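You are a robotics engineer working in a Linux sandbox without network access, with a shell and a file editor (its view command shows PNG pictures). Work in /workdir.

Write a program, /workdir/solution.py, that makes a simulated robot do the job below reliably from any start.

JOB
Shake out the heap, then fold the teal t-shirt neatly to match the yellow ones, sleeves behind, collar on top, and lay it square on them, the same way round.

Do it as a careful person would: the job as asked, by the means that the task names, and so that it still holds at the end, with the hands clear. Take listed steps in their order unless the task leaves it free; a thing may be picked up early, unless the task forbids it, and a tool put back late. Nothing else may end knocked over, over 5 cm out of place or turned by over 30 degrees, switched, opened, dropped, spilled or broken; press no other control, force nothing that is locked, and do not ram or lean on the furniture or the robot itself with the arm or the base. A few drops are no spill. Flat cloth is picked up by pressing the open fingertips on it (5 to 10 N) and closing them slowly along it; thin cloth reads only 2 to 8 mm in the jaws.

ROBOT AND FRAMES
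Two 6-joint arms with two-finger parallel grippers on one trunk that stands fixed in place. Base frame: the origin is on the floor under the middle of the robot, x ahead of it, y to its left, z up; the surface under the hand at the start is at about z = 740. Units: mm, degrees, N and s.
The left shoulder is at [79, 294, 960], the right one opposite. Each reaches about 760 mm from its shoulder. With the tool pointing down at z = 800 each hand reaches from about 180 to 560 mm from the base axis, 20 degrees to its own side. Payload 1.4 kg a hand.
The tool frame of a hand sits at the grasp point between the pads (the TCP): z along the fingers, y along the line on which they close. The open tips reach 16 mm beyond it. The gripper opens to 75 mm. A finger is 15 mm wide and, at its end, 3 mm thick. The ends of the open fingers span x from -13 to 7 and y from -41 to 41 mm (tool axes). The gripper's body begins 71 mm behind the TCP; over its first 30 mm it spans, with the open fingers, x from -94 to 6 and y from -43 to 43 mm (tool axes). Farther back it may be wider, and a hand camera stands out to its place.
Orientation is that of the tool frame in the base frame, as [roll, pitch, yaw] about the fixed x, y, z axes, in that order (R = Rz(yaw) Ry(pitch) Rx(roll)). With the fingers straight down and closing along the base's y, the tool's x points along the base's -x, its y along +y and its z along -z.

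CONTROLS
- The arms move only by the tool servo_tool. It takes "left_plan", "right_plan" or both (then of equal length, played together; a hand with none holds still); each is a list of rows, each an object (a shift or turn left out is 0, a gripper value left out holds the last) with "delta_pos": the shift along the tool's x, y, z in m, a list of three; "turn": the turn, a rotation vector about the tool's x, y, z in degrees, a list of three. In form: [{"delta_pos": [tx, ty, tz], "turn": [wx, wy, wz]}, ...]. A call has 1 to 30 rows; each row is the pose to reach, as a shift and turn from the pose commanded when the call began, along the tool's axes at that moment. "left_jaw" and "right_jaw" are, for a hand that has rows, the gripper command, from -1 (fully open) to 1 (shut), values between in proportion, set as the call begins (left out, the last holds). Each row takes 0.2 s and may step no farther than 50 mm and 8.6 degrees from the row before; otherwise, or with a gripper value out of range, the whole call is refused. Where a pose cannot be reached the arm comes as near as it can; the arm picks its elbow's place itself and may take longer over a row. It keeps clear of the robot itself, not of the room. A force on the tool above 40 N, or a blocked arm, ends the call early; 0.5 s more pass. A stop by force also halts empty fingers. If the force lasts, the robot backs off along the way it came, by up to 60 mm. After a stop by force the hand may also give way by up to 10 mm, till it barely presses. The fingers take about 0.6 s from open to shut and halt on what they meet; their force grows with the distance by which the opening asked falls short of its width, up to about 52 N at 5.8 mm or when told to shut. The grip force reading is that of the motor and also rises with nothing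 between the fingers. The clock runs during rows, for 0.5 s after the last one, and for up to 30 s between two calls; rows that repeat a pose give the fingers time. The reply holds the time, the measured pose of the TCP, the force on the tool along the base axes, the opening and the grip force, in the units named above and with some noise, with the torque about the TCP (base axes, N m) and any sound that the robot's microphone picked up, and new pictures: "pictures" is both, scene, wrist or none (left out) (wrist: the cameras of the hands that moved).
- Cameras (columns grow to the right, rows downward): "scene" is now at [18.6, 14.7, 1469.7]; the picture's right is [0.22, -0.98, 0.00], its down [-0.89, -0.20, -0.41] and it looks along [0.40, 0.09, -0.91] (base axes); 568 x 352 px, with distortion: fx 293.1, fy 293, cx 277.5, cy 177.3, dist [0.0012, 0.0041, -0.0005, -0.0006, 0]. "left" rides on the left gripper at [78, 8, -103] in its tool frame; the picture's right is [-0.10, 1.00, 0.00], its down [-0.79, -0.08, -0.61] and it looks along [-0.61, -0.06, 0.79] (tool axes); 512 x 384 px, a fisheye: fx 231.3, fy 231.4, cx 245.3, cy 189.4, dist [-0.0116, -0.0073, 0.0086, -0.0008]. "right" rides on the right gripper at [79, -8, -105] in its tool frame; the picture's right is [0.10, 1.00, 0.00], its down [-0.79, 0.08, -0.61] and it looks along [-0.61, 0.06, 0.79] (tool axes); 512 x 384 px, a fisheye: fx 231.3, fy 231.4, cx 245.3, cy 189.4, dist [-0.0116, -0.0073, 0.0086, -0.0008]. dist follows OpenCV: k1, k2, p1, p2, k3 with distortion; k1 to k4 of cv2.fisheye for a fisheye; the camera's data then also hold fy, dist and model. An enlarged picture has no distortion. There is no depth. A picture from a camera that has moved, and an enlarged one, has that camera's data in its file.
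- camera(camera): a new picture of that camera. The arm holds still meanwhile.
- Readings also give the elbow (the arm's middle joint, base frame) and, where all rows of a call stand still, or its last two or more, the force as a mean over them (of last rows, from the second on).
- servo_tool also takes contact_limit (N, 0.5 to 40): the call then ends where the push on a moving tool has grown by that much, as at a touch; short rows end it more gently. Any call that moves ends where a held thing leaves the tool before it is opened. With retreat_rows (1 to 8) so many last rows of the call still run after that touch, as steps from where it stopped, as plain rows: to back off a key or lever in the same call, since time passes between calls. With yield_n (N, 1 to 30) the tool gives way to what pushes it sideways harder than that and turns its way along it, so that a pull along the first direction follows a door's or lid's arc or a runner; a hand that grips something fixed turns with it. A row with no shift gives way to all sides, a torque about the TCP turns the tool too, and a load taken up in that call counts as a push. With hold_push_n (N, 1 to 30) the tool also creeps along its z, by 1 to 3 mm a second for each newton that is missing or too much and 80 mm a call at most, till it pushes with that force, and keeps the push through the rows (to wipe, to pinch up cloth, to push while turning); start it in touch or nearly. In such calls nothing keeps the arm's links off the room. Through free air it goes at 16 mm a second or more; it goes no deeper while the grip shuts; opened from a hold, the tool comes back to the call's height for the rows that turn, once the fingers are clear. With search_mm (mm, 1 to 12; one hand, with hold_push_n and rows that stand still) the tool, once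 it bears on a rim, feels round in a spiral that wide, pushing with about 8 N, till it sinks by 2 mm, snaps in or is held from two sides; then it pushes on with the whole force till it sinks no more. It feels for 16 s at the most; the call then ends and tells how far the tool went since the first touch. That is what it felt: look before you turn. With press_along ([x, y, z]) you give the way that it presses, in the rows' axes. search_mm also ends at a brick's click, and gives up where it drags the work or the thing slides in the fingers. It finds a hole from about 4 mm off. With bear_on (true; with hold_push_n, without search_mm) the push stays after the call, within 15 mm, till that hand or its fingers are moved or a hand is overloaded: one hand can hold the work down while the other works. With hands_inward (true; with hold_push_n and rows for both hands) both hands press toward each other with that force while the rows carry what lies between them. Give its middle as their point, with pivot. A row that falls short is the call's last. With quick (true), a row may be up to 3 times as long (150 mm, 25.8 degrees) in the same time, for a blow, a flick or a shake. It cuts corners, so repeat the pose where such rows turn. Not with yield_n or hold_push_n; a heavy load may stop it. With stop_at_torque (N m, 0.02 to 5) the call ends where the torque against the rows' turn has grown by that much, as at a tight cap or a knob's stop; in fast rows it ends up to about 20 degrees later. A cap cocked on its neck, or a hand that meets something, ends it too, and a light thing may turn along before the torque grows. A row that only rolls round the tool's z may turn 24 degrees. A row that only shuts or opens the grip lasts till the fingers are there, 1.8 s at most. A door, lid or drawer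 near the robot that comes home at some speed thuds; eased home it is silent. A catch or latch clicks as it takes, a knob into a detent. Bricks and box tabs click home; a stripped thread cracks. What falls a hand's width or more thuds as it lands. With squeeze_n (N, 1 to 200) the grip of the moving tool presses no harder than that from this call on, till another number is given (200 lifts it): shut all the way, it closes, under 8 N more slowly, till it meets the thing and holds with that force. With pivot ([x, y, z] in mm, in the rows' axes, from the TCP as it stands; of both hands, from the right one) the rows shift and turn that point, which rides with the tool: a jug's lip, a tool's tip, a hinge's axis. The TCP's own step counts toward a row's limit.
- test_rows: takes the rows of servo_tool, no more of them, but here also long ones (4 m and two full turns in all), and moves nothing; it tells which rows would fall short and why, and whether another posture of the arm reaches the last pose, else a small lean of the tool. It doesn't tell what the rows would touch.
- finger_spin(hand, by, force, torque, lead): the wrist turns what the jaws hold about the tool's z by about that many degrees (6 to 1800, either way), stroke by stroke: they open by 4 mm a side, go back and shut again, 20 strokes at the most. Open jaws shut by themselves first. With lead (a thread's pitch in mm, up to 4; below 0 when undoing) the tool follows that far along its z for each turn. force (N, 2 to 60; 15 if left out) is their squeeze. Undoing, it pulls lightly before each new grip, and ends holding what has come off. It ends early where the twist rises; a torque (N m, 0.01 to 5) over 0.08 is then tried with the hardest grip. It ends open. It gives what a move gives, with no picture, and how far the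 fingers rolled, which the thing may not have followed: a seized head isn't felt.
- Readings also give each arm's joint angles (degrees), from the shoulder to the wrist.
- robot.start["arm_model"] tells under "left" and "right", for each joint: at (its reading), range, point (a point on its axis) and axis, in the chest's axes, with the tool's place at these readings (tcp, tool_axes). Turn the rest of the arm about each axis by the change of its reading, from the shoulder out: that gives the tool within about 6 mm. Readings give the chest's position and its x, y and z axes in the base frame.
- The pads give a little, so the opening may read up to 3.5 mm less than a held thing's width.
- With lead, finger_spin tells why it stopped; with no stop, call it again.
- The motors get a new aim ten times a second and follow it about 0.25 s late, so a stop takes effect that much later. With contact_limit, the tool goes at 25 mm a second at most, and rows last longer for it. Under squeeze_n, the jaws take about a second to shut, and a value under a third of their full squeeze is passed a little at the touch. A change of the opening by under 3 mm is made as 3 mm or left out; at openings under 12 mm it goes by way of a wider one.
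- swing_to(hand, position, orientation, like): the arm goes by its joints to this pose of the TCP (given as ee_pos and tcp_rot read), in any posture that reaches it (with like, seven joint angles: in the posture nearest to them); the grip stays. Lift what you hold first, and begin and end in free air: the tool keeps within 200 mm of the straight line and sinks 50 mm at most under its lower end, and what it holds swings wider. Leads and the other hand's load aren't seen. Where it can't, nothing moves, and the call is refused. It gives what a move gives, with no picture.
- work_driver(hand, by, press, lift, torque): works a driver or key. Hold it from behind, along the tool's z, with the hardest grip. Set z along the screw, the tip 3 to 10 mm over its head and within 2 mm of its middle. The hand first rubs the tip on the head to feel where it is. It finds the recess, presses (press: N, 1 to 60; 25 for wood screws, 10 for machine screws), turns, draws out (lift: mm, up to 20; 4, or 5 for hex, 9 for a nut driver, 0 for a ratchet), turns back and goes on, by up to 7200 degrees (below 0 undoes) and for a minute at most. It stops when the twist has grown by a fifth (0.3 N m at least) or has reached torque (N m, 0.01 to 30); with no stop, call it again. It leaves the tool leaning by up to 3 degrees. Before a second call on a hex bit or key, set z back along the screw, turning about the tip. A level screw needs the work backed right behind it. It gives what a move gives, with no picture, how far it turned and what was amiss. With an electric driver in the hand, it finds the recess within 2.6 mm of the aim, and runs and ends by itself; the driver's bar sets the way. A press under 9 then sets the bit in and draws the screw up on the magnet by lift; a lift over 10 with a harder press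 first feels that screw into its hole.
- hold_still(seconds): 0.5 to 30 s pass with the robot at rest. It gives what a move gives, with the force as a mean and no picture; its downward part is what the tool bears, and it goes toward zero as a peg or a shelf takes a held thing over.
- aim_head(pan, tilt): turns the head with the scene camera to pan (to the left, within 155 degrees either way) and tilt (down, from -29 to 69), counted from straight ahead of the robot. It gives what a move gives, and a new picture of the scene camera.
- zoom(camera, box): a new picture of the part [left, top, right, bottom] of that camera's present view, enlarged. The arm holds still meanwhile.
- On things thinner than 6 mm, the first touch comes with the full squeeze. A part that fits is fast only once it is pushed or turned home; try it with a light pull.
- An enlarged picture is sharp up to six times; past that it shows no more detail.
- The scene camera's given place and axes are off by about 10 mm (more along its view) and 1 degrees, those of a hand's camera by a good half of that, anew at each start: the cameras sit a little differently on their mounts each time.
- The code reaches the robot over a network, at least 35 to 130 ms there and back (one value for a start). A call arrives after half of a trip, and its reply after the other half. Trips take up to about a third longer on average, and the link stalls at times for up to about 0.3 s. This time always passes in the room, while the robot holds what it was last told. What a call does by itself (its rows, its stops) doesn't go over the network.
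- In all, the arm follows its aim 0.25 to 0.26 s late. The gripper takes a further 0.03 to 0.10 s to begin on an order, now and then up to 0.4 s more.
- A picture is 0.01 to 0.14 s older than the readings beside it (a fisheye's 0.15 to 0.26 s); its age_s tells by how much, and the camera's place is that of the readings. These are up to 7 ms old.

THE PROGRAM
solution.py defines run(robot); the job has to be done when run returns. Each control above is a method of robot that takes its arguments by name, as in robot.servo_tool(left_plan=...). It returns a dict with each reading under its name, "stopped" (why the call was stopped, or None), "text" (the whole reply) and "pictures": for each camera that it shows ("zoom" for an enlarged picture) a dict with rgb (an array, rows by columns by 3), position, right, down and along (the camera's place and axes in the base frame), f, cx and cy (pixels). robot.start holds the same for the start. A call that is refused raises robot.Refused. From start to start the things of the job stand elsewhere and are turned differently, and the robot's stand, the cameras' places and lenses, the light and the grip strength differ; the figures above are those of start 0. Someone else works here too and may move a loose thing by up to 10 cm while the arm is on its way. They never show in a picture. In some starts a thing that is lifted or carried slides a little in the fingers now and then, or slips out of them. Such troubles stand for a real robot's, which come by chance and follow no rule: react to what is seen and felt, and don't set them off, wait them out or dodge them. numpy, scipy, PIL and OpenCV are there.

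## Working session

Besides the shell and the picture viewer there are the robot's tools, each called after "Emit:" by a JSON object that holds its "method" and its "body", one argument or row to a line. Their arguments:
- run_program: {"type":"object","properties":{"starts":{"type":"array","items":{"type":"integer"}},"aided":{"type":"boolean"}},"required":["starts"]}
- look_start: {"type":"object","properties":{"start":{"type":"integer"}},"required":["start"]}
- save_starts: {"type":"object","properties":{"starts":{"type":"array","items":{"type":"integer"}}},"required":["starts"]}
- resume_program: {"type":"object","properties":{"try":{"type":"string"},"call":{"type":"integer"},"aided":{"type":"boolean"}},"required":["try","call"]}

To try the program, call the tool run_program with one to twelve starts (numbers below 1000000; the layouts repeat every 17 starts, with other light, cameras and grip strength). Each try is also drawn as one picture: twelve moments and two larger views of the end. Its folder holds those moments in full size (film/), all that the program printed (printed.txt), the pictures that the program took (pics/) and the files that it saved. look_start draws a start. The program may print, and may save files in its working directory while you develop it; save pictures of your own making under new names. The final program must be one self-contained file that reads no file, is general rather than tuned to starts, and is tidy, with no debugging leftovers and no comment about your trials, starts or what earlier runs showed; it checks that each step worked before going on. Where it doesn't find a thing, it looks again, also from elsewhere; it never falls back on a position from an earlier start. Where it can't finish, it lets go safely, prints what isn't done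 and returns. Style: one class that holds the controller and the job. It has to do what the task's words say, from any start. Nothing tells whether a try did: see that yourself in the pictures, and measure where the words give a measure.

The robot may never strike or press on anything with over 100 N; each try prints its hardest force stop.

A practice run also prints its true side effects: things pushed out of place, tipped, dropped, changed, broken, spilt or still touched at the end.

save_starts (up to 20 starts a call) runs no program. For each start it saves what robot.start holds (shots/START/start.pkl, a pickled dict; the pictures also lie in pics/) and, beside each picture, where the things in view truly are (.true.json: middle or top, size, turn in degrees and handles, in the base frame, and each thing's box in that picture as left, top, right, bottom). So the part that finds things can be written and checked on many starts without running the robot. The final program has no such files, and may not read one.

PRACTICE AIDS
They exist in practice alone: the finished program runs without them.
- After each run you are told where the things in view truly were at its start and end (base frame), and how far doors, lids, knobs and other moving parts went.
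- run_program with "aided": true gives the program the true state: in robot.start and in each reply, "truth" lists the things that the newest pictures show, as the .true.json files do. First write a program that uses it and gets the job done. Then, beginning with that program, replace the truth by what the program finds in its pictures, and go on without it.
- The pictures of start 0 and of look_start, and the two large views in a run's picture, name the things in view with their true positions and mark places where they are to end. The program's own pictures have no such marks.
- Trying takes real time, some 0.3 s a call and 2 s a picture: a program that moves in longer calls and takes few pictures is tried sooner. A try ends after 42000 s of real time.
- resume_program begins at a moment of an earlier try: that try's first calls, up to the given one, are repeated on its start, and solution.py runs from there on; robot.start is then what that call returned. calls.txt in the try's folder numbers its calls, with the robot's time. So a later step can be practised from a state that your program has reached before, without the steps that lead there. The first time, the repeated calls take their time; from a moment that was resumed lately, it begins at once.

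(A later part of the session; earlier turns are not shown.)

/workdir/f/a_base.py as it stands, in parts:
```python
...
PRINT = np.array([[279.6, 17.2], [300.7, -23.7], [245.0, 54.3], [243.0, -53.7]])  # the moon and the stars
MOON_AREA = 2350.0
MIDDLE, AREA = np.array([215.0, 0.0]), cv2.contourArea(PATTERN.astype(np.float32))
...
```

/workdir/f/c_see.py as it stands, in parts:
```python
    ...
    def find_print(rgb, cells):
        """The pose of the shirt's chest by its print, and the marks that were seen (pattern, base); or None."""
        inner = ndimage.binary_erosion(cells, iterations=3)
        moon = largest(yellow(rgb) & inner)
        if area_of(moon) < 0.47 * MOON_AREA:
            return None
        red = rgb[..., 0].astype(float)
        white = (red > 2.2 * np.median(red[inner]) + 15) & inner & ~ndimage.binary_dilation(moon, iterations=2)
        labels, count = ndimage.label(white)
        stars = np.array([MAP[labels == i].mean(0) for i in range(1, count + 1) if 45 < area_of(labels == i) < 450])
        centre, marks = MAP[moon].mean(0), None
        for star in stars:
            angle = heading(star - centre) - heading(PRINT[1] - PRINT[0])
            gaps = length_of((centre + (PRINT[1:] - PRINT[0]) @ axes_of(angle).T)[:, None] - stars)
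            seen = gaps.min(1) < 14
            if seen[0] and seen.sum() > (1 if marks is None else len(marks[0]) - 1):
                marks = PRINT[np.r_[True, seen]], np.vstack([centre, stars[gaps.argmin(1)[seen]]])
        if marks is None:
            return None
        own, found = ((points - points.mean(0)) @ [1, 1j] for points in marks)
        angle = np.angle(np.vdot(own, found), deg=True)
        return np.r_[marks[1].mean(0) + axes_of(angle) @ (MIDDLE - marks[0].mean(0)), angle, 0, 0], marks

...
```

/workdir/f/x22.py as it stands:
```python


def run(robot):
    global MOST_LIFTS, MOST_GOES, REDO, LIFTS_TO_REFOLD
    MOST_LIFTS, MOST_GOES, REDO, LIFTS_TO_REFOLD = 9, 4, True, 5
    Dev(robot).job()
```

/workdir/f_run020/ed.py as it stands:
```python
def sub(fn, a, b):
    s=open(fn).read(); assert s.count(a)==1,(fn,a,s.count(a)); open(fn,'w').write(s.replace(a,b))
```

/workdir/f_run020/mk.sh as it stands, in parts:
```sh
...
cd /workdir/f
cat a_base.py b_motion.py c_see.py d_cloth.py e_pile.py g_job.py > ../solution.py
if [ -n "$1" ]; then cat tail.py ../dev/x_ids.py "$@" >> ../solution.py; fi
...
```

```bash
cd /workdir/f; cat e_pile.py g_job.py; cat tail.py; cat off.py
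```

```text
    # ------------------------------------------------------------------ the pile

    @staticmethod
    def fit_pile(rgb, cells, hidden):
        """The middle of the top yellow shirt and the heading of its collar, and the share of its outline that fits."""
        rim, seen = rim_of(cells, hidden), MAP[cells][::40]
        arcs = [96, 0] - np.arange(48, 78, 2.0)[:, None, None] * unit(np.linspace(-55, 55, 23))

        def misfit(pose, scale):
            beyond = np.maximum(outside(PILE, to_own(pose, seen)) - 10, 0)
            return np.r_[np.arctan(outside(PILE, to_own(pose, rim)) / scale), beyond / 20]

        def collar(pose):
            shade = np.median(read_map(np.log(rgb[..., 0] + 5.0), arcs @ axes_of(pose[2]).T + pose[:2]), axis=1)
            return ((shade[:-6] + shade[6:]) / 2 - shade[3:-3]).max()

        fits = []
        for angle in range(-180, 180, 45):
            pose = np.r_[seen.mean(0) + 10 * unit(angle), angle]
            for scale in (15.0, 4.0):
                fit = least_squares(misfit, pose, args=(scale,), max_nfev=15)
                pose = fit.x
            fits.append((fit.cost / (len(rim) + 1) - 3 * collar(pose), pose[0], pose[1], wrap(pose[2])))
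        pose = np.array(min(fits)[1:])
        return pose, (np.abs(outside(PILE, to_own(pose, rim))) < 6).sum() * 3 * CELL / 700

    def see_pile(self, spot):
        """Find the bare pile, which is expected near a spot."""
        for _ in range(2):
            spot = MAP[self.search("yellow pile", self.pile_cells, PILE_HEIGHT - 4, spot)].mean(0)
            self.park(spot)
            self.face(spot)
            rgb, hidden = self.top_view(spot - 190, spot + 190, PILE_HEIGHT - 4)
            cells = self.pile_cells(rgb)
            pile, share = self.fit_pile(rgb, cells, hidden | teal(rgb)) if cells.any() else (None, 0)
            if share > 0.4:
                self.pile = pile
                return
        raise RuntimeError("the yellow pile was not seen clearly")

    def see_stack(self, expected):
        """Find the pile by the outline of the t-shirt that lies on it."""
        self.park(expected[:2])
        rim = self.see_cloth(STACK_HEIGHT, expected[:2])[2]

        def misfit(pile, scale):
            gaps = outside(self.stack, to_own(pile, rim))
            return np.r_[np.arctan(gaps / scale), np.maximum(gaps - 10, 0) / 15, (pile - expected) / [25, 25, 10]]

        self.pile = expected
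        for scale in (20.0, 5.0):
            self.pile = least_squares(misfit, self.pile, args=(scale,)).x

    def pile_strayed(self):
        """Whether the head's last picture shows yellow cloth well off the pile's known place."""
        seen = MAP[self.pile_cells(sample(self.head, at(MAP, PILE_HEIGHT - 15)))]
        return area_of(outside(PILE, to_own(self.pile, seen)) > 35) > 1500

    def slide_pile(self, goal):
        """Slide the bare pile with the left hand's open fingertips pressed lightly on its middle."""
        change = np.r_[goal[:2] - self.pile[:2], 1.15 * wrap(goal[2] - self.pile[2])]
        change[:2] += 22 * unit(heading(change)) + [9, 0]  # the soft arm trails its command
        stages = np.linspace(self.pile, self.pile + change, 2 + int(length_of(change[:2]) / 70))
        track = [way(at(pile[:2] - 5 * unit(pile[2]), PILE_HEIGHT + 1), pile[2], None, 0, 15, 1) for pile in stages]
        poses = self.plan_visit({"left": track})[0]["left"]
        self.move({"left": poses[:3]}, opening=75, pictures="scene")
        self.head = mounted(self.reply["pictures"]["scene"], self.mounts["scene"])
        if self.pile_strayed():
            raise RuntimeError("the pile was moved while the hand was on its way")
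        self.move({"left": poses[3:4]}, step=12)
        shift, turn = self.give("left", 7)
        shift -= np.clip(self.measured("left")[0][2] - poses[3][0][2], 0, 10) * UP
        pressed = [(tip + shift, turn @ rot) for tip, rot in poses[3:-3]]
        self.move({"left": pressed[:1]}, step=6)
        self.move({"left": pressed[1:]}, step=22)
        tip = self.measured("left")[0]
        self.move({"left": [(tip + 5 * UP, poses[-4][1]), (tip + 60 * UP, poses[-3][1])]})
        self.park(goal[:2])
        self.see_pile(goal[:2])

    @staticmethod
    def pushed(pile, course, length, turn):
        """Where the pile gets to when it is pushed so far on that course in its own axes, turning evenly."""
        shift = unit(pile[..., 2] + course + turn / 2) * np.asarray(length)[..., None]
        return pile + np.stack(np.broadcast_arrays(shift[..., 0], shift[..., 1], turn), -1)

    def pushes_toward(self, pile, goal, side):
        """Pushes from one side, one for each bend: their courses, lengths and turns, and what they leave undone."""
        pile, bends = pile[..., None, :], np.linspace(-0.36, 0.36, 37)
        way_home = goal[:2] - pile[..., :2]
        wished = wrap(heading(way_home) - pile[..., 2] - side - bends * length_of(way_home) / 2)
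        slant = np.clip(wished, -MOST_SLANT, MOST_SLANT)
        length = np.maximum(length_of(way_home) * np.cos(np.radians(wished - slant)), 15)
        left = amiss(self.pushed(pile, side + slant, length, bends * length), goal)
        return side + slant, length, bends * length, left + 50 * bends**2 + (slant / 10 + 8 * bends) ** 2

    def best_pushes(self, pile, goal):
        """For each side, the push that leaves the least undone, perhaps after one more from the right side."""
        pushes = []
        for side, effort in ((90, 0), (0, 8), (180, 12), (270, 8)):
            courses, lengths, turns, left = self.pushes_toward(pile, goal, side)
            best = left.argmin()
            pushes.append((left[best] + effort, side, courses[best], lengths[best], turns[best]))
            if side % 180 == 0:
                lengths = np.arange(20, 200, 10.0)
                left = self.pushes_toward(self.pushed(pile, side, lengths, 0), goal, 90)[3].min(1) + 0.03 * lengths
                pushes.append((left.min() + effort + 5, side, side, lengths[left.argmin()], 0))
        return sorted(pushes)

    def plan_push(self, side, course, length, turn):
        """Plan a push with both fingertips of the left hand low on the pile's side, or a short one with shut jaws."""
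        depth = PILE_HALF[side // 90 % 2] + 10
        offset = np.clip(-depth * np.tan(np.radians(course - side)) - 8000 * np.radians(turn) / length, -50, 50)
        course, plans = side + 1.7 * (course - side) + 4 * (side == 90), []  # the fingertips slip along the side
        for facing, tilt, roll, opening in ((180, -15, 0, 75), (0, 45, 0, 75), (-90, 0, 40, 0))[:2 + (length < 135)]:
            track, shares = [], np.linspace(0, 1, 2 + int(length / 40))[1:]
            for share, back, height in [(0, 32, 13), (0, 6, 13), *((share, 0, 13) for share in shares), (1, 30, 22)]:
                pile = self.pushed(self.pile, course, share * (length + (8 if opening else 16)), share * turn)
                tip, yaw = at(pile[:2] + axes_of(pile[2] + side) @ [-depth - back, offset], height), pile[2] + side + facing
                track.append(way(tip, yaw, 3, tilt, 8, 4, 360) if opening else way(tip, yaw, 15, tilt, 20, 6, roll=roll))
            poses, cost = self.plan_visit({"left": track})
            plans.append((cost + 10 * (not opening), poses["left"], opening))
        return min(plans, key=lambda plan: plan[0])

    def push_pile(self, goal):
        """Push the pile toward the goal by its side, below the t-shirt that lies on it."""
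        options = []
        for left, side, *push in self.best_pushes(self.pile, goal):
            if not options or left < min(option[0] for option in options):
                cost, poses, opening = self.plan_push(side, *push)
                options.append((left + max(cost - 60, 0) / 2, side, poses, opening, self.pushed(self.pile, *push)))
        _, side, poses, opening, end = min(options, key=lambda option: option[0])
        poses = self.as_read("left", poses)
        self.move({"left": poses[:3]}, opening=opening)
        self.move({"left": poses[3:4]}, step=16)
        tip, rot = poses[3]
        self.move({"left": [(tip - np.clip(self.measured("left")[0][2] - tip[2], 0, 12) * UP, rot)]})
        sag = 7.0 * (side != 0)  # the soft arm sinks as it moves, unless it reaches out
        for tip, rot in poses[4:-4]:
            self.move({"left": [(tip + sag * UP, rot)]}, step=16)
            sag = np.clip(sag + 0.6 * (tip[2] - self.measured("left")[0][2]), -15, 13)
        self.move({"left": poses[-4:-2]})
        self.see_stack(end)

    def fetch_pile(self, shirt):
        """Slide the pile next to the halved shirt, where both hands reach it and one push can take it back."""
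        def cost(stage):
            return self.best_pushes(stage, self.home)[0][0] + 0.1 * abs(stage[0] - 445)

        stages = [np.array([x, shirt[1] + 390, angle]) for x in (425, 445, 465) for angle in (5, 9)]
        untouched = self.pile is self.home
        self.see_pile(self.pile[:2])
        if untouched:
            self.home = self.pile
        stage = min(stages, key=cost)
        for _ in range(3):
            if length_of(self.pile[:2] - stage[:2]) > 28 or abs(self.pile[2] - 7) > 8:
                self.slide_pile(stage)
        self.park()

    def return_pile(self):
        for near in (25, 25, 28, 32, 36, 40):
            if amiss(self.pile, self.home) < near:
                break
            if self.stack is None:
                self.see_pile(self.pile[:2])
                self.slide_pile(self.home)
            else:
                self.push_pile(self.home)
        self.park()

    # ------------------------------------------------------------------ folding

    def plan_halving(self, pose):
        """Plan to lift the open shirt along its waist and to lay it down with the lower half underneath."""
        edge = (self.table_right + 120 - 375 * self.table_axes[0, 1]) / self.table_axes[1, 1]
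        goal = np.array([375, max(-130, edge - 90), 55, 0, 0])
        first, end = to_base(pose, WAIST_GRIP * [1, 0]), to_base(goal, WAIST_GRIP * [1, 0])
        lay, turn = self.lay_path(end, goal[2] + 180, 250), wrap(pose[2] - goal[2])
        path = [(first, turn, height) for height in (70, 170, 280)]
        path += [(first + (lay[0][0] - first) * s, turn * (1 - s), 260) for s in (1 / 3, 2 / 3)]
        path += [(place, 0, height) for place, height in lay]
        tracks = {}
        for hand in HANDS:
            tracks[hand] = [way(at(to_base(pose, WAIST_GRIP * [1, SIDE[hand]]), 0), pose[2] + 90, 6, roll_play=1)]
            for place, turn, height in path:
                across = goal[2] + turn + 90
                tip = at(place + SIDE[hand] * (WAIST_GRIP[1] + 3) * unit(across), height)
                tracks[hand].append(way(tip, across, 12, roll_play=40 if height > 20 else 12))
        return self.plan_visit(tracks)

    def halve(self, poses):
        poses = self.pick_up(poses, 30)
        self.carry(part(poses, 0, 3))
        self.shake(40)
        self.put_down(part(poses, 3, None))

    def see_halved(self):
        """The shirt's pose and its crease, if it lies halved with its chest on top; else None."""
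        rgb, cells, rim = self.see_cloth(2 * CLOTH)
        found = self.find_print(rgb, cells)
        if found is None or not 0.43 < area_of(cells) / AREA < 0.62:
            return None
        pose, gaps, crease = self.fit_shirt(rim, *found, halved=True)
        return (pose, crease) if np.abs(crease - MIDDLE[0]).max() < 18 and gaps.max() < 40 else None

    def plan_laying(self, pose, crease):
        """Plan to lift the halved shirt along its left crease and to lay it to and fro on the pile."""
        ends = {"right": crease[1] + 20, "left": FAR_GRIP}
        middle, pile = np.mean(list(ends.values())), self.pile
        first, ahead = to_base(pose, (middle, SIDE_CREASE)), middle - (crease.mean() + SHOULDER_LINE) / 2
        lay = []
        for across, height, share in TO_AND_FRO:
            corner = pile[:2] + axes_of(pile[2]) @ [ahead + LEAD * share, -PILE_HALF[1]]
            place = corner + (across + PILE_HALF[1]) * unit(pile[2] + 90 + TWIST * share)
            lay.append((place, pile[2] + TWIST * share + LAST_TWIST * (1 - share), PILE_HEIGHT + height))
        start, turn = lay[0][0], wrap(lay[0][1] - pose[2])
        path = [(first, pose[2], height) for height in (70, 180, 320)]
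        path += [(first + (start - first) * s, pose[2] + turn * s, 380) for s in (1 / 3, 2 / 3)]
        tracks = {}
        for hand, first_tilt, tilt, play in (("right", 35, 28, 8), ("left", -12, -5, 12)):
            tracks[hand] = [way(at(to_base(pose, (ends[hand], SIDE_CREASE)), 1), pose[2], 8, first_tilt, 3, 1)]
            for place, angle, height in path + lay:
                tip = at(place + (ends[hand] - middle + STRETCH * SIDE[hand]) * unit(angle), height)
                tracks[hand].append(way(tip, angle, 12, tilt, play, 40 if height > PILE_HEIGHT + 30 else 20))
        return self.plan_visit(tracks)

    def lay_on_pile(self, pose, crease):
        """Lay the halved shirt on the pile so that both of its sides end underneath."""
        poses, cost = self.plan_laying(pose, crease)
        if cost > 250:
            raise RuntimeError("the hands cannot both reach the pile")
        poses = self.pick_up(poses, 60, folded=True)
        for start, stop in ((0, 6), (6, 9)):
            self.carry(part(poses, start, stop))
            self.reply = self.robot.hold_still(seconds=1.5)  # the cloth comes to rest before each stroke
        self.put_down(part(poses, 9, None))

    def inspect(self):
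        """Note what is amiss with the t-shirt on the pile."""
        rgb, cells, rim = self.see_cloth(STACK_HEIGHT, self.pile[:2])
        outline = to_own(self.pile, rim)
        if (np.abs(outline) > PILE_HALF + 45).any():
            self.stack, self.faults = None, ["the t-shirt does not lie folded on the pile"]
            return
        least, low, high, most = np.percentile(outline, [0, 10, 90, 100], axis=0)
        found = self.find_print(rgb, cells)
        collar, skew = (to_own(self.pile, to_base(found[0], (SHOULDER_LINE, 0)))[1],
                        wrap(found[0][2] - self.pile[2])) if found else (0, 0)
        moon = area_of(yellow(rgb) & ndimage.binary_erosion(cells, iterations=3))
        allowed = [22, 15]  # lengthwise, the collar's tips and the slanting view add to what sticks out
        checks = {
            "the t-shirt is off the pile's edges": np.abs([-least, -low, high, most] - PILE_HALF).max() > 25,
            "the t-shirt is not the pile's size": np.abs(high - low - 2 * PILE_HALF).max() > 25,
            "a part of the t-shirt sticks out": (np.maximum(low - least, most - high) > allowed).any(),
            "the t-shirt's chest is not smooth": not found or moon < 0.78 * MOON_AREA,
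            "the collar is not square in the middle": abs(collar) > 22 or abs(skew) > 10,
            "the pile has shifted under the t-shirt": self.pile_strayed(),
        }
        self.stack, self.faults = outline[::2], [fault for fault, seen in checks.items() if seen]

    # ------------------------------------------------------------------ the job

    def get_ready(self):
        self.jaws(HANDS, 75)
        for hand in HANDS:
            self.calibrate_hand(hand)
        self.park()
        self.calibrate_head()
        self.find_table()
        self.see_pile(np.array([400.0, 400.0]))
        self.home = self.pile
        self.park()

    def fold_and_lay(self):
        """One go at the job, from however the t-shirt lies."""
        halved = self.see_halved()
        if halved is None:
            self.halve(self.shake_out())
            halved = self.see_halved()
        if halved is not None:
            self.fetch_pile(halved[0])
            halved = self.see_halved()
        if halved is None:
            raise RuntimeError("the t-shirt does not lie evenly halved")
        self.lay_on_pile(*halved)

    def attempt(self, step, tries=1):
        """Whether a step works within so many tries; after each that fails the hands let go safely."""
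        for _ in range(tries):
            try:
                step()
                return True
            except (RuntimeError, self.robot.Refused) as trouble:
                print("Trouble:", trouble)
            for _ in range(3):
                with suppress(RuntimeError, self.robot.Refused):
                    self.let_go()
                    break
        return False

    def job(self):
        if self.attempt(self.get_ready, 2):
            for _ in range(MOST_GOES):
                self.attempt(self.fold_and_lay)
                self.attempt(self.inspect, 2)
                if not self.faults or self.lifts + LIFTS_TO_REFOLD * (self.stack is not None) >= MOST_LIFTS:
                    break
                print("Not yet right:", "; ".join(self.faults))
            if not self.attempt(self.return_pile, 3) or amiss(self.pile, self.home) > 45:
                self.faults.append("the pile is not back in its place")
        print("Not done: " + "; ".join(self.faults) if self.faults else "The t-shirt lies folded on the pile.")


def run(robot):
    ShirtFolder(robot).job()


# ======================================================================= development only
import time, traceback
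T0 = time.time()
np.set_printoptions(suppress=True, precision=1, linewidth=200, legacy='1.25')


def note(*a):
    with open('log.txt', 'a') as f:
        print(*a, file=f)


def ang(R):
    a = Rotation.from_matrix(R @ np.diag([-1, 1, -1.])).as_euler('ZYX', degrees=True)
    return '%d/%d/%d' % (round(a[0]), round(-a[1]), round(a[2]))


class Dev(ShirtFolder):
    count, tag, shaking = 0, 'look', True

    def save(self, tag, im):
        self.count += 1
        cv2.imwrite('top%02d_%s.jpg' % (self.count, tag), im)

    def log(self, tag, hands=()):
        o = '%s t=%.1f real=%.0f' % (tag, self.reply['time'], time.time() - T0)
        for h in hands:
            p, R = self.measured(h)
            o += ' | %s p=%s d=%s F=%s w=%.1f' % (h[0], np.round(p).astype(int), np.round(p - self.command[h][0]).astype(int),
                np.round(self.reply[h + '_ft_force']).astype(int), self.reply[h + '_width'])
        note(o)

    def things(self, word):
        return [t for t in self.reply.get('truth', []) if word in t['name']]

    def snap(self, tag, rgb, pose=None, marks=()):
        im = np.ascontiguousarray(rgb[..., ::-1])
        px = lambda p: np.round(((np.asarray(p) - MAP[0, 0]) / CELL)[..., ::-1] * 8).astype(np.int32)
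        if pose is not None:
            cv2.polylines(im, [px(to_base(pose, PATTERN))], True, (0, 0, 255), 1, cv2.LINE_AA, 3)
        for m in marks:
            cv2.circle(im, tuple(int(v) for v in px(m[:2])), 40, (0, 255, 255), 2, cv2.LINE_AA, 3)
        self.save(tag, np.ascontiguousarray(im[::-1, ::-1][50:450, 170:770]))

    def peek(self, tag):
        self.save(tag, self.robot.camera(camera='scene')['pictures']['scene']['rgb'][..., ::-1])

    def play(self, paths, opening=None, **options):
        try:
            super().play(paths, opening, **options)
        finally:
            if self.reply['stopped'] or 'out of reach' in self.reply['text']:
                note('SHORT', self.reply['stopped'], [l for l in self.reply['text'].splitlines() if 'reach' in l])
                self.log('   at', paths)

    def plan(self, tracks):
        poses, cost = super().plan(tracks)
        if len(next(iter(tracks.values()))) > 4:
            note('  plan', round(cost), ' | '.join(h[0] + ' ' + ' '.join(ang(r) for p, r in poses[h][3:]) for h in poses))
        return poses, cost

    def see_cloth(self, height=2.0, spot=AHEAD):
        rgb, cells, rim = super().see_cloth(height, spot)
        self.seen, self.fitted = rgb, None
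        self.looks = getattr(self, 'looks', 0) + 1
        cv2.imwrite('raw%02d_%d.png' % (self.looks, height), rgb[..., ::-1])
        note('SEE', self.looks, 'share %.2f' % (area_of(cells) / AREA), 't=%.0f real=%.0f' % (self.reply['time'], time.time() - T0),
             [(t['lies_open'], t['top_z'], np.int32(t['own_corners'])[:, :2].tolist()) for t in self.things('teal')])
        return rgb, cells, rim

    def fit_shirt(self, rim, pose, marks=None, halved=False):
        out = ShirtFolder.fit_shirt(rim, pose, marks, halved)
        self.fitted = out[0]
        note('  FIT', out[0], 'print' if marks else 'outline', 'gaps', np.abs(out[1]).mean().round(1), out[1].max().round(), out[2],
             [round(self.corner_gap(out[0], g * [1, s])) for g in (HEM_GRIP, WAIST_GRIP - [50, 0], SHOULDER_GRIP) for s in (1, -1)])
        return out

    def take_aim(self, hand, goal, seen):
        out = super().take_aim(hand, goal, seen)
        note('  aim', hand[0], seen, 'q', self.offsets[hand], 'shift', goal[0] - out[0])
        return out

    def move(self, routes, *a, **k):
        super().move(routes, *a, **k)
        if traceback.extract_stack()[-2].name == 'push_pile':
            self.log('  pushing err %s' % self.error('left', *self.measured('left')), routes)

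    def pick_up(self, poses, opening, folded=False):
        tag = traceback.extract_stack()[-2].name
        tag = traceback.extract_stack()[-3].name if tag == 'lift_and_shake' else tag
        note('OP', tag, {h: p[3][0] for h, p in poses.items()}, {h: ang(p[3][1]) for h, p in poses.items()})
        self.snap(tag, self.seen, self.fitted, [p[3][0] for p in poses.values()])
        out = super().pick_up(poses, opening, folded)
        self.log('  held', poses)
        return out

    def carry(self, poses):
        super().carry(poses)
        self.log('  carried', poses)

    def shake(self, stroke):
        if stroke > 60 or self.shaking:
            super().shake(stroke)

    def choose_lay(self, *a):
        out = super().choose_lay(*a)
        note('  lay', out)
        return out

    def print_faces_robot(self):
        out = super().print_faces_robot()
        note('  PRINT faces robot', out)
        self.save('hang%d' % out, self.head['rgb'][..., ::-1])
        return out

    def see_pile(self, spot):
        super().see_pile(spot)
        note('PILE', self.pile, [(t['centre'][:2], t['yaw'] + 90) for t in self.things('yellow')])

    def slide_pile(self, goal):
        note('SLIDE to', goal)
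        super().slide_pile(goal)

    def plan_push(self, *push):
        out = super().plan_push(*push)
        note('  push', np.round(push), 'cost', round(out[0]), 'opening', out[2], ang(out[1][5][1]))
        return out

    def see_stack(self, expected):
        super().see_stack(expected)
        note('STACK', self.pile, 'expected', expected, 'home', self.home, [(t['centre'][:2], t['yaw'] + 90) for t in self.things('yellow')])
        self.from_head('home')

    def pile_picture(self, view, height):
        a, b = np.meshgrid(np.arange(165, -165, -0.8), np.arange(150, -150, -0.8), indexing='ij')
        return np.ascontiguousarray(sample(view, at(np.dstack([a, b]) @ axes_of(self.pile[2]).T + self.pile[:2], height))[..., ::-1])

    def from_head(self, tag):
        pile = self.pile
        im = self.pile_picture(self.enlarge(at(pile[:2] + 220 * unit(np.arange(0, 360, 30)), 55)), 55)
        cv2.rectangle(im, (int(55.5 / .8), int(50.5 / .8)), (int(244.5 / .8), int(279.5 / .8)), (0, 0, 255), 1)
        self.save(tag, im)
        slabs = sorted(self.things('yellow'), key=lambda t: -t['centre'][2])
        if slabs:
            pile = np.r_[slabs[0]['centre'][:2], slabs[0]['yaw'] + 90]
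        rel = lambda p: np.r_[to_own(pile, p[:2]), p[2] - 782].round().astype(int)
        for t in self.things('teal'):
            note(tag.upper(), 'centre', rel(t['centre']), 'top', t['top_z'] - 782, 'neck', rel(t['neck']), 'corners', *[rel(c)[:2] for c in t['own_corners']], 'open', t['lies_open'])

    def inspect(self):
        super().inspect()
        if self.stack is not None:
            note('JUDGE', self.faults, 'edges', np.percentile(self.stack, [10, 90], axis=0).T.round().tolist(), 'extremes', np.percentile(self.stack, [0, 100], axis=0).T.round().tolist(), 'pile', self.pile)
            self.from_head('laid')
            if not REDO:
                print('faults', self.faults)
                self.faults = []
        else:
            note('JUDGE', self.faults)

    def let_go(self):
        note('LETGO')
        self.peek('trouble')
        super().let_go()

    def crumple(self, uv, spot, drift=(0, 0)):
        """Make a heap of the flat shirt."""
        rgb, cells, rim = self.see_cloth()
        pose = self.fit_shirt(rim, *self.find_print(rgb, cells))[0]
        grip = to_base(pose, uv)
        hand = 'left' if grip[1] > -50 else 'right'
        spot = np.array(spot, float)
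        path = [(grip, 0, 100), ((grip + spot) / 2, 0, 300), (spot, 0, 400), (spot + drift, 0, 250), (spot - drift, 0, 150), (spot, 0, 70)]
        track = [way(at(grip, 0), 90, roll_play=1), *self.loose_track(path, 0)]
        self.put_down(self.pick_up(self.plan_visit({hand: track})[0], 32))
        self.let_go_at = np.zeros(2)
        self.lifts = 0


REDO = False
import pickle,glob
exec(open('/workdir/solution.py').read())
note=lambda *a:print(*a)
ROOMS={0:(5.5,708,-266),1:(6,690,-216),2:(-14,686,-202),3:(-13,664,-192),5:(-4,680,-184),7:(4,720,-176),9:(-6,732,-298),10:(-12.5,698,-184),12:(14.5,722,-288),13:(10,686,-278),15:(-4.5,722,-244),16:(-11.5,696,-246)}
HOMES={0:(441,492,33),1:(306,492,18),2:(455,437,-13),3:(530,452,2),4:(389,464,8),5:(433,500,-20),6:(439,417,-8),7:(379,601,6),8:(420,485,15),9:(499,355,-22),10:(529,467,-30),11:(408,465,-15),12:(307,538,46),13:(245,500,20),14:(429,460,35),15:(525,418,1),16:(566,278,9)}
def fake(s=0,cls=None):
    class Rb: start=pickle.load(open(f'/workdir/shots/0/start.pkl','rb'))
    c=(cls or ShirtFolder)(Rb())
    c.command={h:(c.resting_place(h),orient(0,15)) for h in HANDS}
    angle,far,right=ROOMS.get(s,(0,700,-200))
    c.table_axes=axes_of(angle); c.table_far=far; c.table_near=far-520; c.table_right=right
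    c.pile=c.home=np.array(HOMES[s],float)
    return c
```

```bash
cd /workdir/f; python3 - <<'E'
from ed import sub
sub('a_base.py','MOON_AREA = 2350.0','MOON_AREA = 2200.0')
sub('c_see.py','0.47 * MOON_AREA','0.5 * MOON_AREA')
sub('g_job.py','0.78 * MOON_AREA','0.82 * MOON_AREA')
E
./mk.sh x22.py; rm -rf ../f_run022; cp -r ../f ../f_run022
```

```text
1528 ../solution.py
```

Emit:
{"method": "run_program", "body": {
  "starts": [2040,2042,2043,2044,2047,2049,2050,2052,2053,2054,2056,2073],
  "aided": true
}}

```text
start 2040: the program ran to its end; ended at 149 s after 77 calls; force stops 0; side effects: none; picture: runs/022_start2040/film.png
truly, at the start (base frame, mm): teal t-shirt middle [461.0, 77.0, 742.0], its own corners (two of the hem, then the upper outer ends) [[220.0, 230.0, 742.0], [239.0, -102.0, 742.0], [589.0, -169.0, 743.0], [561.0, 335.0, 743.0]], the middle of its top edge [663.0, 88.0, 742.0], 100% lying open; folded yellow t-shirt middle [441.0, 492.0, 771.0], turned -57.0 degrees; folded yellow t-shirt middle [448.0, 497.0, 750.0], turned -60.0 degrees
truly, at the end (base frame, mm): teal t-shirt middle [433.0, 478.0, 794.0], its own corners (two of the hem, then the upper outer ends) [[492.0, 563.0, 783.0], [525.0, 495.0, 783.0], [447.0, 534.0, 783.0], [464.0, 470.0, 798.0]], the middle of its top edge [526.0, 548.0, 782.0], 29% lying open; folded yellow t-shirt middle [435.0, 476.0, 771.0], turned -57.0 degrees; folded yellow t-shirt middle [448.0, 458.0, 750.0], turned -56.0 degrees; tea towel middle [-61.0, 650.0, 913.0], its own corners [[116.0, 552.0, 911.0], [113.0, 556.0, 913.0], [107.0, 555.0, 914.0], [102.0, 554.0, 916.0]], 27% lying open
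truly, parts that move: blender speed dial turns from 0 (shut) to 120 (open) degrees: 0 at the start, 0 to 0 on the way, 0 at the end
The t-shirt lies folded on the pile.

start 2042: the program ran to its end; ended at 134 s after 72 calls; force stops 0; side effects: none; picture: runs/022_start2042/film.png
truly, at the start (base frame, mm): teal t-shirt middle [449.0, -44.0, 742.0], its own corners (two of the hem, then the upper outer ends) [[263.0, 172.0, 742.0], [184.0, -151.0, 742.0], [500.0, -317.0, 743.0], [620.0, 173.0, 743.0]], the middle of its top edge [646.0, -93.0, 742.0], 100% lying open; folded yellow t-shirt middle [455.0, 437.0, 771.0], turned -103.0 degrees; folded yellow t-shirt middle [466.0, 438.0, 750.0], turned -106.0 degrees
truly, at the end (base frame, mm): teal t-shirt middle [443.0, 428.0, 793.0], its own corners (two of the hem, then the upper outer ends) [[532.0, 424.0, 783.0], [519.0, 371.0, 783.0], [464.0, 453.0, 782.0], [458.0, 388.0, 787.0]], the middle of its top edge [557.0, 413.0, 783.0], 29% lying open; tea towel middle [154.0, 703.0, 913.0], its own corners [[286.0, 550.0, 911.0], [286.0, 555.0, 913.0], [279.0, 555.0, 914.0], [274.0, 557.0, 916.0]], 27% lying open; folded yellow t-shirt middle [452.0, 426.0, 771.0], turned -102.0 degrees; folded yellow t-shirt middle [463.0, 427.0, 750.0], turned -101.0 degrees; blender speed dial middle [268.0, 899.0, 995.0], turned to 0.0 degrees (shut 0.0, open 120.0)
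truly, parts that move: blender speed dial turns from 0 (shut) to 120 (open) degrees: 0 at the start, 0 to 0 on the way, 0 at the end
The t-shirt lies folded on the pile.

start 2043: the program ran to its end; ended at 291 s after 188 calls; force stops 3, the hardest at 51 N; side effects: tee pile was pushed out of place; picture: runs/022_start2043/film.png
truly, at the start (base frame, mm): teal t-shirt middle [427.0, 3.0, 742.0], its own corners (two of the hem, then the upper outer ends) [[237.0, 215.0, 742.0], [165.0, -110.0, 742.0], [485.0, -269.0, 743.0], [594.0, 224.0, 743.0]], the middle of its top edge [625.0, -41.0, 742.0], 100% lying open; folded yellow t-shirt middle [530.0, 452.0, 771.0], turned -88.0 degrees; folded yellow t-shirt middle [542.0, 461.0, 750.0], turned -91.0 degrees
truly, at the end (base frame, mm): teal t-shirt middle [661.0, 409.0, 793.0], its own corners (two of the hem, then the upper outer ends) [[725.0, 463.0, 783.0], [753.0, 414.0, 783.0], [659.0, 430.0, 782.0], [679.0, 387.0, 787.0]], the middle of its top edge [767.0, 462.0, 781.0], 30% lying open; tea towel middle [122.0, 718.0, 913.0], its own corners [[258.0, 568.0, 911.0], [257.0, 573.0, 913.0], [251.0, 574.0, 914.0], [246.0, 575.0, 916.0]], 27% lying open; folded yellow t-shirt middle [665.0, 409.0, 771.0], turned -65.0 degrees; blender speed dial middle [232.0, 917.0, 995.0], turned to 0.0 degrees (shut 0.0, open 120.0); folded yellow t-shirt middle [658.0, 368.0, 750.0], turned -63.0 degrees
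truly, parts that move: blender speed dial turns from 0 (shut) to 120 (open) degrees: 0 at the start, 0 to 0 on the way, 0 at the end
Not yet right: the t-shirt is not the pile's size; the t-shirt's chest is not smooth
Trouble: the fingers closed on nothing
Not yet right: the t-shirt is off the pile's edges; the t-shirt is not the pile's size; the t-shirt's chest is not smooth
Trouble: the fingers closed on nothing
Trouble: stopped in row 4 (left hand): the force on the tool passed its limit at 51 N (the readings are from after the stop); the commanded pose is now the measured one
Trouble: stopped in row 3 (left hand): the force on the tool passed its limit at 40 N (the readings are from after the stop); the commanded pose is now the measured one
Trouble: stopped in row 3 (left hand): the force on the tool passed its limit at 40 N (the readings are from after the stop); the commanded pose is now the measured one
Not done: the t-shirt is off the pile's edges; the t-shirt is not the pile's size; the collar is not square in the middle; the pile is not back in its place

start 2044: the program ran to its end; ended at 139 s after 78 calls; force stops 0; side effects: none; picture: runs/022_start2044/film.png
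truly, at the start (base frame, mm): teal t-shirt middle [468.0, 53.0, 742.0], its own corners (two of the hem, then the upper outer ends) [[232.0, 214.0, 742.0], [241.0, -119.0, 742.0], [590.0, -196.0, 743.0], [576.0, 309.0, 743.0]], the middle of its top edge [671.0, 59.0, 742.0], 100% lying open; folded yellow t-shirt middle [388.0, 464.0, 771.0], turned -82.0 degrees; folded yellow t-shirt middle [400.0, 473.0, 750.0], turned -85.0 degrees
truly, at the end (base frame, mm): teal t-shirt middle [385.0, 462.0, 794.0], its own corners (two of the hem, then the upper outer ends) [[486.0, 541.0, 783.0], [459.0, 479.0, 783.0], [373.0, 510.0, 782.0], [405.0, 449.0, 791.0]], the middle of its top edge [502.0, 470.0, 788.0], 29% lying open; folded yellow t-shirt middle [397.0, 456.0, 771.0], turned -78.0 degrees; folded yellow t-shirt middle [408.0, 463.0, 750.0], turned -78.0 degrees; tea towel middle [-17.0, 658.0, 913.0], its own corners [[156.0, 553.0, 911.0], [154.0, 557.0, 913.0], [147.0, 556.0, 914.0], [142.0, 556.0, 916.0]], 27% lying open; washing basket middle [444.0, 865.0, 782.0], turned -87.0 degrees
truly, parts that move: blender speed dial turns from 0 (shut) to 120 (open) degrees: 0 at the start, 0 to 0 on the way, 0 at the end
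The t-shirt lies folded on the pile.

start 2047: the program ran to its end; ended at 194 s after 113 calls; force stops 0; side effects: none; picture: runs/022_start2047/film.png
truly, at the start (base frame, mm): teal t-shirt middle [480.0, 156.0, 742.0], its own corners (two of the hem, then the upper outer ends) [[244.0, 317.0, 742.0], [252.0, -16.0, 742.0], [600.0, -93.0, 743.0], [588.0, 411.0, 743.0]], the middle of its top edge [682.0, 161.0, 742.0], 100% lying open; folded yellow t-shirt middle [379.0, 601.0, 771.0], turned -85.0 degrees; folded yellow t-shirt middle [389.0, 606.0, 750.0], turned -87.0 degrees
truly, at the end (base frame, mm): teal t-shirt middle [363.0, 607.0, 791.0], its own corners (two of the hem, then the upper outer ends) [[458.0, 648.0, 783.0], [445.0, 578.0, 783.0], [375.0, 637.0, 783.0], [365.0, 600.0, 787.0]], the middle of its top edge [481.0, 601.0, 784.0], 31% lying open; folded yellow t-shirt middle [389.0, 600.0, 771.0], turned -92.0 degrees; folded yellow t-shirt middle [403.0, 573.0, 750.0], turned -95.0 degrees; tea towel middle [-36.0, 743.0, 913.0], its own corners [[137.0, 640.0, 911.0], [135.0, 644.0, 913.0], [128.0, 643.0, 914.0], [124.0, 643.0, 916.0]], 27% lying open
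truly, parts that move: blender speed dial turns from 0 (shut) to 120 (open) degrees: 0 at the start, 0 to 0 on the way, 0 at the end
The t-shirt lies folded on the pile.

start 2049: the program ran to its end; ended at 143 s after 80 calls; force stops 0; side effects: none; picture: runs/022_start2049/film.png
truly, at the start (base frame, mm): teal t-shirt middle [451.0, -39.0, 742.0], its own corners (two of the hem, then the upper outer ends) [[243.0, 156.0, 742.0], [200.0, -174.0, 742.0], [532.0, -304.0, 743.0], [597.0, 196.0, 743.0]], the middle of its top edge [652.0, -65.0, 742.0], 100% lying open; folded yellow t-shirt middle [498.0, 355.0, 771.0], turned -112.0 degrees; folded yellow t-shirt middle [508.0, 354.0, 750.0], turned -115.0 degrees
truly, at the end (base frame, mm): teal t-shirt middle [497.0, 333.0, 793.0], its own corners (two of the hem, then the upper outer ends) [[580.0, 319.0, 783.0], [561.0, 251.0, 784.0], [559.0, 328.0, 783.0], [485.0, 337.0, 794.0]], the middle of its top edge [603.0, 290.0, 783.0], 31% lying open; tea towel middle [88.0, 612.0, 913.0], its own corners [[241.0, 480.0, 911.0], [240.0, 485.0, 913.0], [233.0, 484.0, 914.0], [229.0, 485.0, 916.0]], 27% lying open; folded yellow t-shirt middle [501.0, 334.0, 771.0], turned -112.0 degrees; folded yellow t-shirt middle [504.0, 328.0, 750.0], turned -111.0 degrees; blender speed dial middle [172.0, 823.0, 995.0], turned to 0.0 degrees (shut 0.0, open 120.0); washing basket middle [576.0, 742.0, 782.0], turned -96.0 degrees; blender middle [183.0, 915.0, 985.0], turned -6.0 degrees
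truly, parts that move: blender speed dial turns from 0 (shut) to 120 (open) degrees: 0 at the start, 0 to 0 on the way, 0 at the end
The t-shirt lies folded on the pile.

start 2050: the program ran to its end; ended at 139 s after 75 calls; force stops 0; side effects: none; picture: runs/022_start2050/film.png
truly, at the start (base frame, mm): teal t-shirt middle [436.0, -10.0, 742.0], its own corners (two of the hem, then the upper outer ends) [[247.0, 204.0, 742.0], [173.0, -121.0, 742.0], [491.0, -282.0, 743.0], [604.0, 210.0, 743.0]], the middle of its top edge [633.0, -55.0, 742.0], 100% lying open; folded yellow t-shirt middle [530.0, 466.0, 771.0], turned -120.0 degrees; folded yellow t-shirt middle [539.0, 465.0, 750.0], turned -122.0 degrees
truly, at the end (base frame, mm): teal t-shirt middle [509.0, 481.0, 793.0], its own corners (two of the hem, then the upper outer ends) [[612.0, 483.0, 783.0], [573.0, 429.0, 783.0], [548.0, 513.0, 783.0], [512.0, 457.0, 786.0]], the middle of its top edge [617.0, 431.0, 783.0], 29% lying open; tea towel middle [155.0, 720.0, 913.0], its own corners [[291.0, 571.0, 911.0], [290.0, 576.0, 913.0], [284.0, 576.0, 914.0], [279.0, 578.0, 916.0]], 27% lying open; folded yellow t-shirt middle [515.0, 473.0, 771.0], turned -114.0 degrees; folded yellow t-shirt middle [511.0, 454.0, 750.0], turned -111.0 degrees
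truly, parts that move: blender speed dial turns from 0 (shut) to 120 (open) degrees: 0 at the start, 0 to 0 on the way, 0 at the end; top kitchen unit drawer slides from 0 (shut) to 475 (open) mm: 0 at the start, 0 to 0 on the way, 0 at the end
The t-shirt lies folded on the pile.

start 2052: the program ran to its end; ended at 145 s after 80 calls; force stops 0; side effects: none; picture: runs/022_start2052/film.png
truly, at the start (base frame, mm): teal t-shirt middle [465.0, 142.0, 742.0], its own corners (two of the hem, then the upper outer ends) [[199.0, 245.0, 742.0], [282.0, -77.0, 742.0], [639.0, -74.0, 743.0], [513.0, 414.0, 743.0]], the middle of its top edge [661.0, 192.0, 742.0], 100% lying open; folded yellow t-shirt middle [307.0, 538.0, 771.0], turned -44.0 degrees; folded yellow t-shirt middle [311.0, 545.0, 750.0], turned -47.0 degrees
truly, at the end (base frame, mm): teal t-shirt middle [299.0, 517.0, 794.0], its own corners (two of the hem, then the upper outer ends) [[336.0, 612.0, 783.0], [409.0, 560.0, 783.0], [290.0, 545.0, 783.0], [335.0, 517.0, 787.0]], the middle of its top edge [368.0, 601.0, 789.0], 29% lying open; folded yellow t-shirt middle [303.0, 521.0, 771.0], turned -42.0 degrees; folded yellow t-shirt middle [321.0, 515.0, 750.0], turned -38.0 degrees
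The t-shirt lies folded on the pile.

start 2053: the program ran to its end; ended at 194 s after 114 calls; force stops 0; side effects: tee is still touched; picture: runs/022_start2053/film.png
truly, at the start (base frame, mm): teal t-shirt middle [432.0, 109.0, 742.0], its own corners (two of the hem, then the upper outer ends) [[181.0, 243.0, 742.0], [224.0, -87.0, 742.0], [579.0, -127.0, 743.0], [513.0, 374.0, 743.0]], the middle of its top edge [633.0, 135.0, 742.0], 100% lying open; folded yellow t-shirt middle [245.0, 500.0, 771.0], turned -70.0 degrees; folded yellow t-shirt middle [253.0, 514.0, 750.0], turned -73.0 degrees
truly, at the end (base frame, mm): teal t-shirt middle [246.0, 525.0, 794.0], its own corners (two of the hem, then the upper outer ends) [[339.0, 558.0, 783.0], [353.0, 483.0, 783.0], [251.0, 547.0, 782.0], [266.0, 499.0, 788.0]], the middle of its top edge [358.0, 540.0, 788.0], 29% lying open; folded yellow t-shirt middle [263.0, 522.0, 771.0], turned -86.0 degrees; folded yellow t-shirt middle [293.0, 513.0, 750.0], turned -85.0 degrees; washing basket middle [288.0, 866.0, 782.0], turned -80.0 degrees
truly, parts that move: blender speed dial turns from 0 (shut) to 120 (open) degrees: 0 at the start, 0 to 0 on the way, 0 at the end
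The t-shirt lies folded on the pile.

start 2054: the program ran to its end; ended at 138 s after 72 calls; force stops 0; side effects: tee pile was pushed out of place; picture: runs/022_start2054/film.png
truly, at the start (base frame, mm): teal t-shirt middle [474.0, 26.0, 742.0], its own corners (two of the hem, then the upper outer ends) [[235.0, 183.0, 742.0], [249.0, -150.0, 742.0], [599.0, -221.0, 743.0], [578.0, 283.0, 743.0]], the middle of its top edge [676.0, 34.0, 742.0], 100% lying open; folded yellow t-shirt middle [429.0, 460.0, 771.0], turned -55.0 degrees; folded yellow t-shirt middle [434.0, 466.0, 750.0], turned -58.0 degrees
truly, at the end (base frame, mm): teal t-shirt middle [410.0, 430.0, 792.0], its own corners (two of the hem, then the upper outer ends) [[462.0, 531.0, 783.0], [478.0, 449.0, 783.0], [397.0, 464.0, 783.0], [450.0, 429.0, 789.0]], the middle of its top edge [503.0, 504.0, 783.0], 31% lying open; folded yellow t-shirt middle [420.0, 437.0, 771.0], turned -51.0 degrees; folded yellow t-shirt middle [444.0, 393.0, 750.0], turned -58.0 degrees; tea towel middle [-2.0, 636.0, 913.0], its own corners [[165.0, 523.0, 911.0], [163.0, 527.0, 913.0], [156.0, 526.0, 914.0], [152.0, 526.0, 916.0]], 27% lying open; washing basket middle [468.0, 821.0, 782.0], turned -90.0 degrees; blender speed dial middle [57.0, 855.0, 995.0], turned to 0.0 degrees (shut 0.0, open 120.0)
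truly, parts that move: blender speed dial turns from 0 (shut) to 120 (open) degrees: 0 at the start, 0 to 0 on the way, 0 at the end
The t-shirt lies folded on the pile.

start 2056: the program ran to its end; ended at 411 s after 176 calls; force stops 0; side effects: none; picture: runs/022_start2056/film.png
truly, at the start (base frame, mm): teal t-shirt middle [322.0, -147.0, 772.0], its own corners (two of the hem, then the upper outer ends) [[244.0, -135.0, 741.0], [316.0, -141.0, 741.0], [350.0, -253.0, 741.0], [284.0, -60.0, 741.0]], the middle of its top edge [400.0, -186.0, 745.0], 20% lying open; folded yellow t-shirt middle [566.0, 278.0, 771.0], turned -81.0 degrees; folded yellow t-shirt middle [576.0, 285.0, 750.0], turned -84.0 degrees
truly, at the end (base frame, mm): teal t-shirt middle [473.0, -95.0, 745.0], its own corners (two of the hem, then the upper outer ends) [[240.0, 39.0, 749.0], [261.0, -272.0, 751.0], [562.0, -244.0, 741.0], [562.0, 143.0, 745.0]], the middle of its top edge [663.0, -75.0, 742.0], 91% lying open; tea towel middle [123.0, 664.0, 913.0], its own corners [[262.0, 518.0, 911.0], [262.0, 523.0, 913.0], [255.0, 524.0, 914.0], [250.0, 525.0, 916.0]], 27% lying open; blender speed dial middle [227.0, 866.0, 995.0], turned to 0.0 degrees (shut 0.0, open 120.0); folded yellow t-shirt middle [565.0, 284.0, 771.0], turned -76.0 degrees; folded yellow t-shirt middle [580.0, 287.0, 750.0], turned -81.0 degrees
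truly, parts that move: top kitchen unit drawer slides from 0 (shut) to 475 (open) mm: 0 at the start, 0 to 0 on the way, 0 at the end; blender speed dial turns from 0 (shut) to 120 (open) degrees: 0 at the start, 0 to 0 on the way, 0 at the end
Trouble: a hand could not reach its place
Not yet right: the t-shirt does not lie folded on the pile
Trouble: a hand could not reach its place
Not yet right: the t-shirt does not lie folded on the pile
Trouble: a hand could not reach its place
Not yet right: the t-shirt does not lie folded on the pile
Trouble: the t-shirt would not lie open
Not done: the t-shirt does not lie folded on the pile

start 2073: the program ran to its end; ended at 341 s after 152 calls; force stops 0; side effects: none; picture: runs/022_start2073/film.png
truly, at the start (base frame, mm): teal t-shirt middle [322.0, -147.0, 772.0], its own corners (two of the hem, then the upper outer ends) [[244.0, -135.0, 741.0], [316.0, -141.0, 741.0], [350.0, -253.0, 741.0], [284.0, -60.0, 741.0]], the middle of its top edge [400.0, -186.0, 745.0], 20% lying open; folded yellow t-shirt middle [566.0, 278.0, 771.0], turned -81.0 degrees; folded yellow t-shirt middle [576.0, 285.0, 750.0], turned -84.0 degrees
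truly, at the end (base frame, mm): teal t-shirt middle [465.0, -82.0, 745.0], its own corners (two of the hem, then the upper outer ends) [[239.0, 61.0, 745.0], [249.0, -243.0, 744.0], [557.0, -293.0, 741.0], [549.0, 87.0, 741.0]], the middle of its top edge [651.0, -71.0, 742.0], 90% lying open; tea towel middle [123.0, 664.0, 913.0], its own corners [[262.0, 518.0, 911.0], [262.0, 523.0, 913.0], [255.0, 524.0, 914.0], [250.0, 525.0, 916.0]], 27% lying open; blender speed dial middle [227.0, 866.0, 995.0], turned to 0.0 degrees (shut 0.0, open 120.0); folded yellow t-shirt middle [566.0, 278.0, 771.0], turned -81.0 degrees; folded yellow t-shirt middle [576.0, 285.0, 750.0], turned -84.0 degrees
truly, parts that move: blender speed dial turns from 0 (shut) to 120 (open) degrees: 0 at the start, 0 to 0 on the way, 0 at the end; top kitchen unit drawer slides from 0 (shut) to 475 (open) mm: 0 at the start, 0 to 0 on the way, 0 at the end
Trouble: a hand could not reach its place
Not yet right: the t-shirt does not lie folded on the pile
Trouble: the t-shirt would not lie open
Not done: the t-shirt does not lie folded on the pile
```

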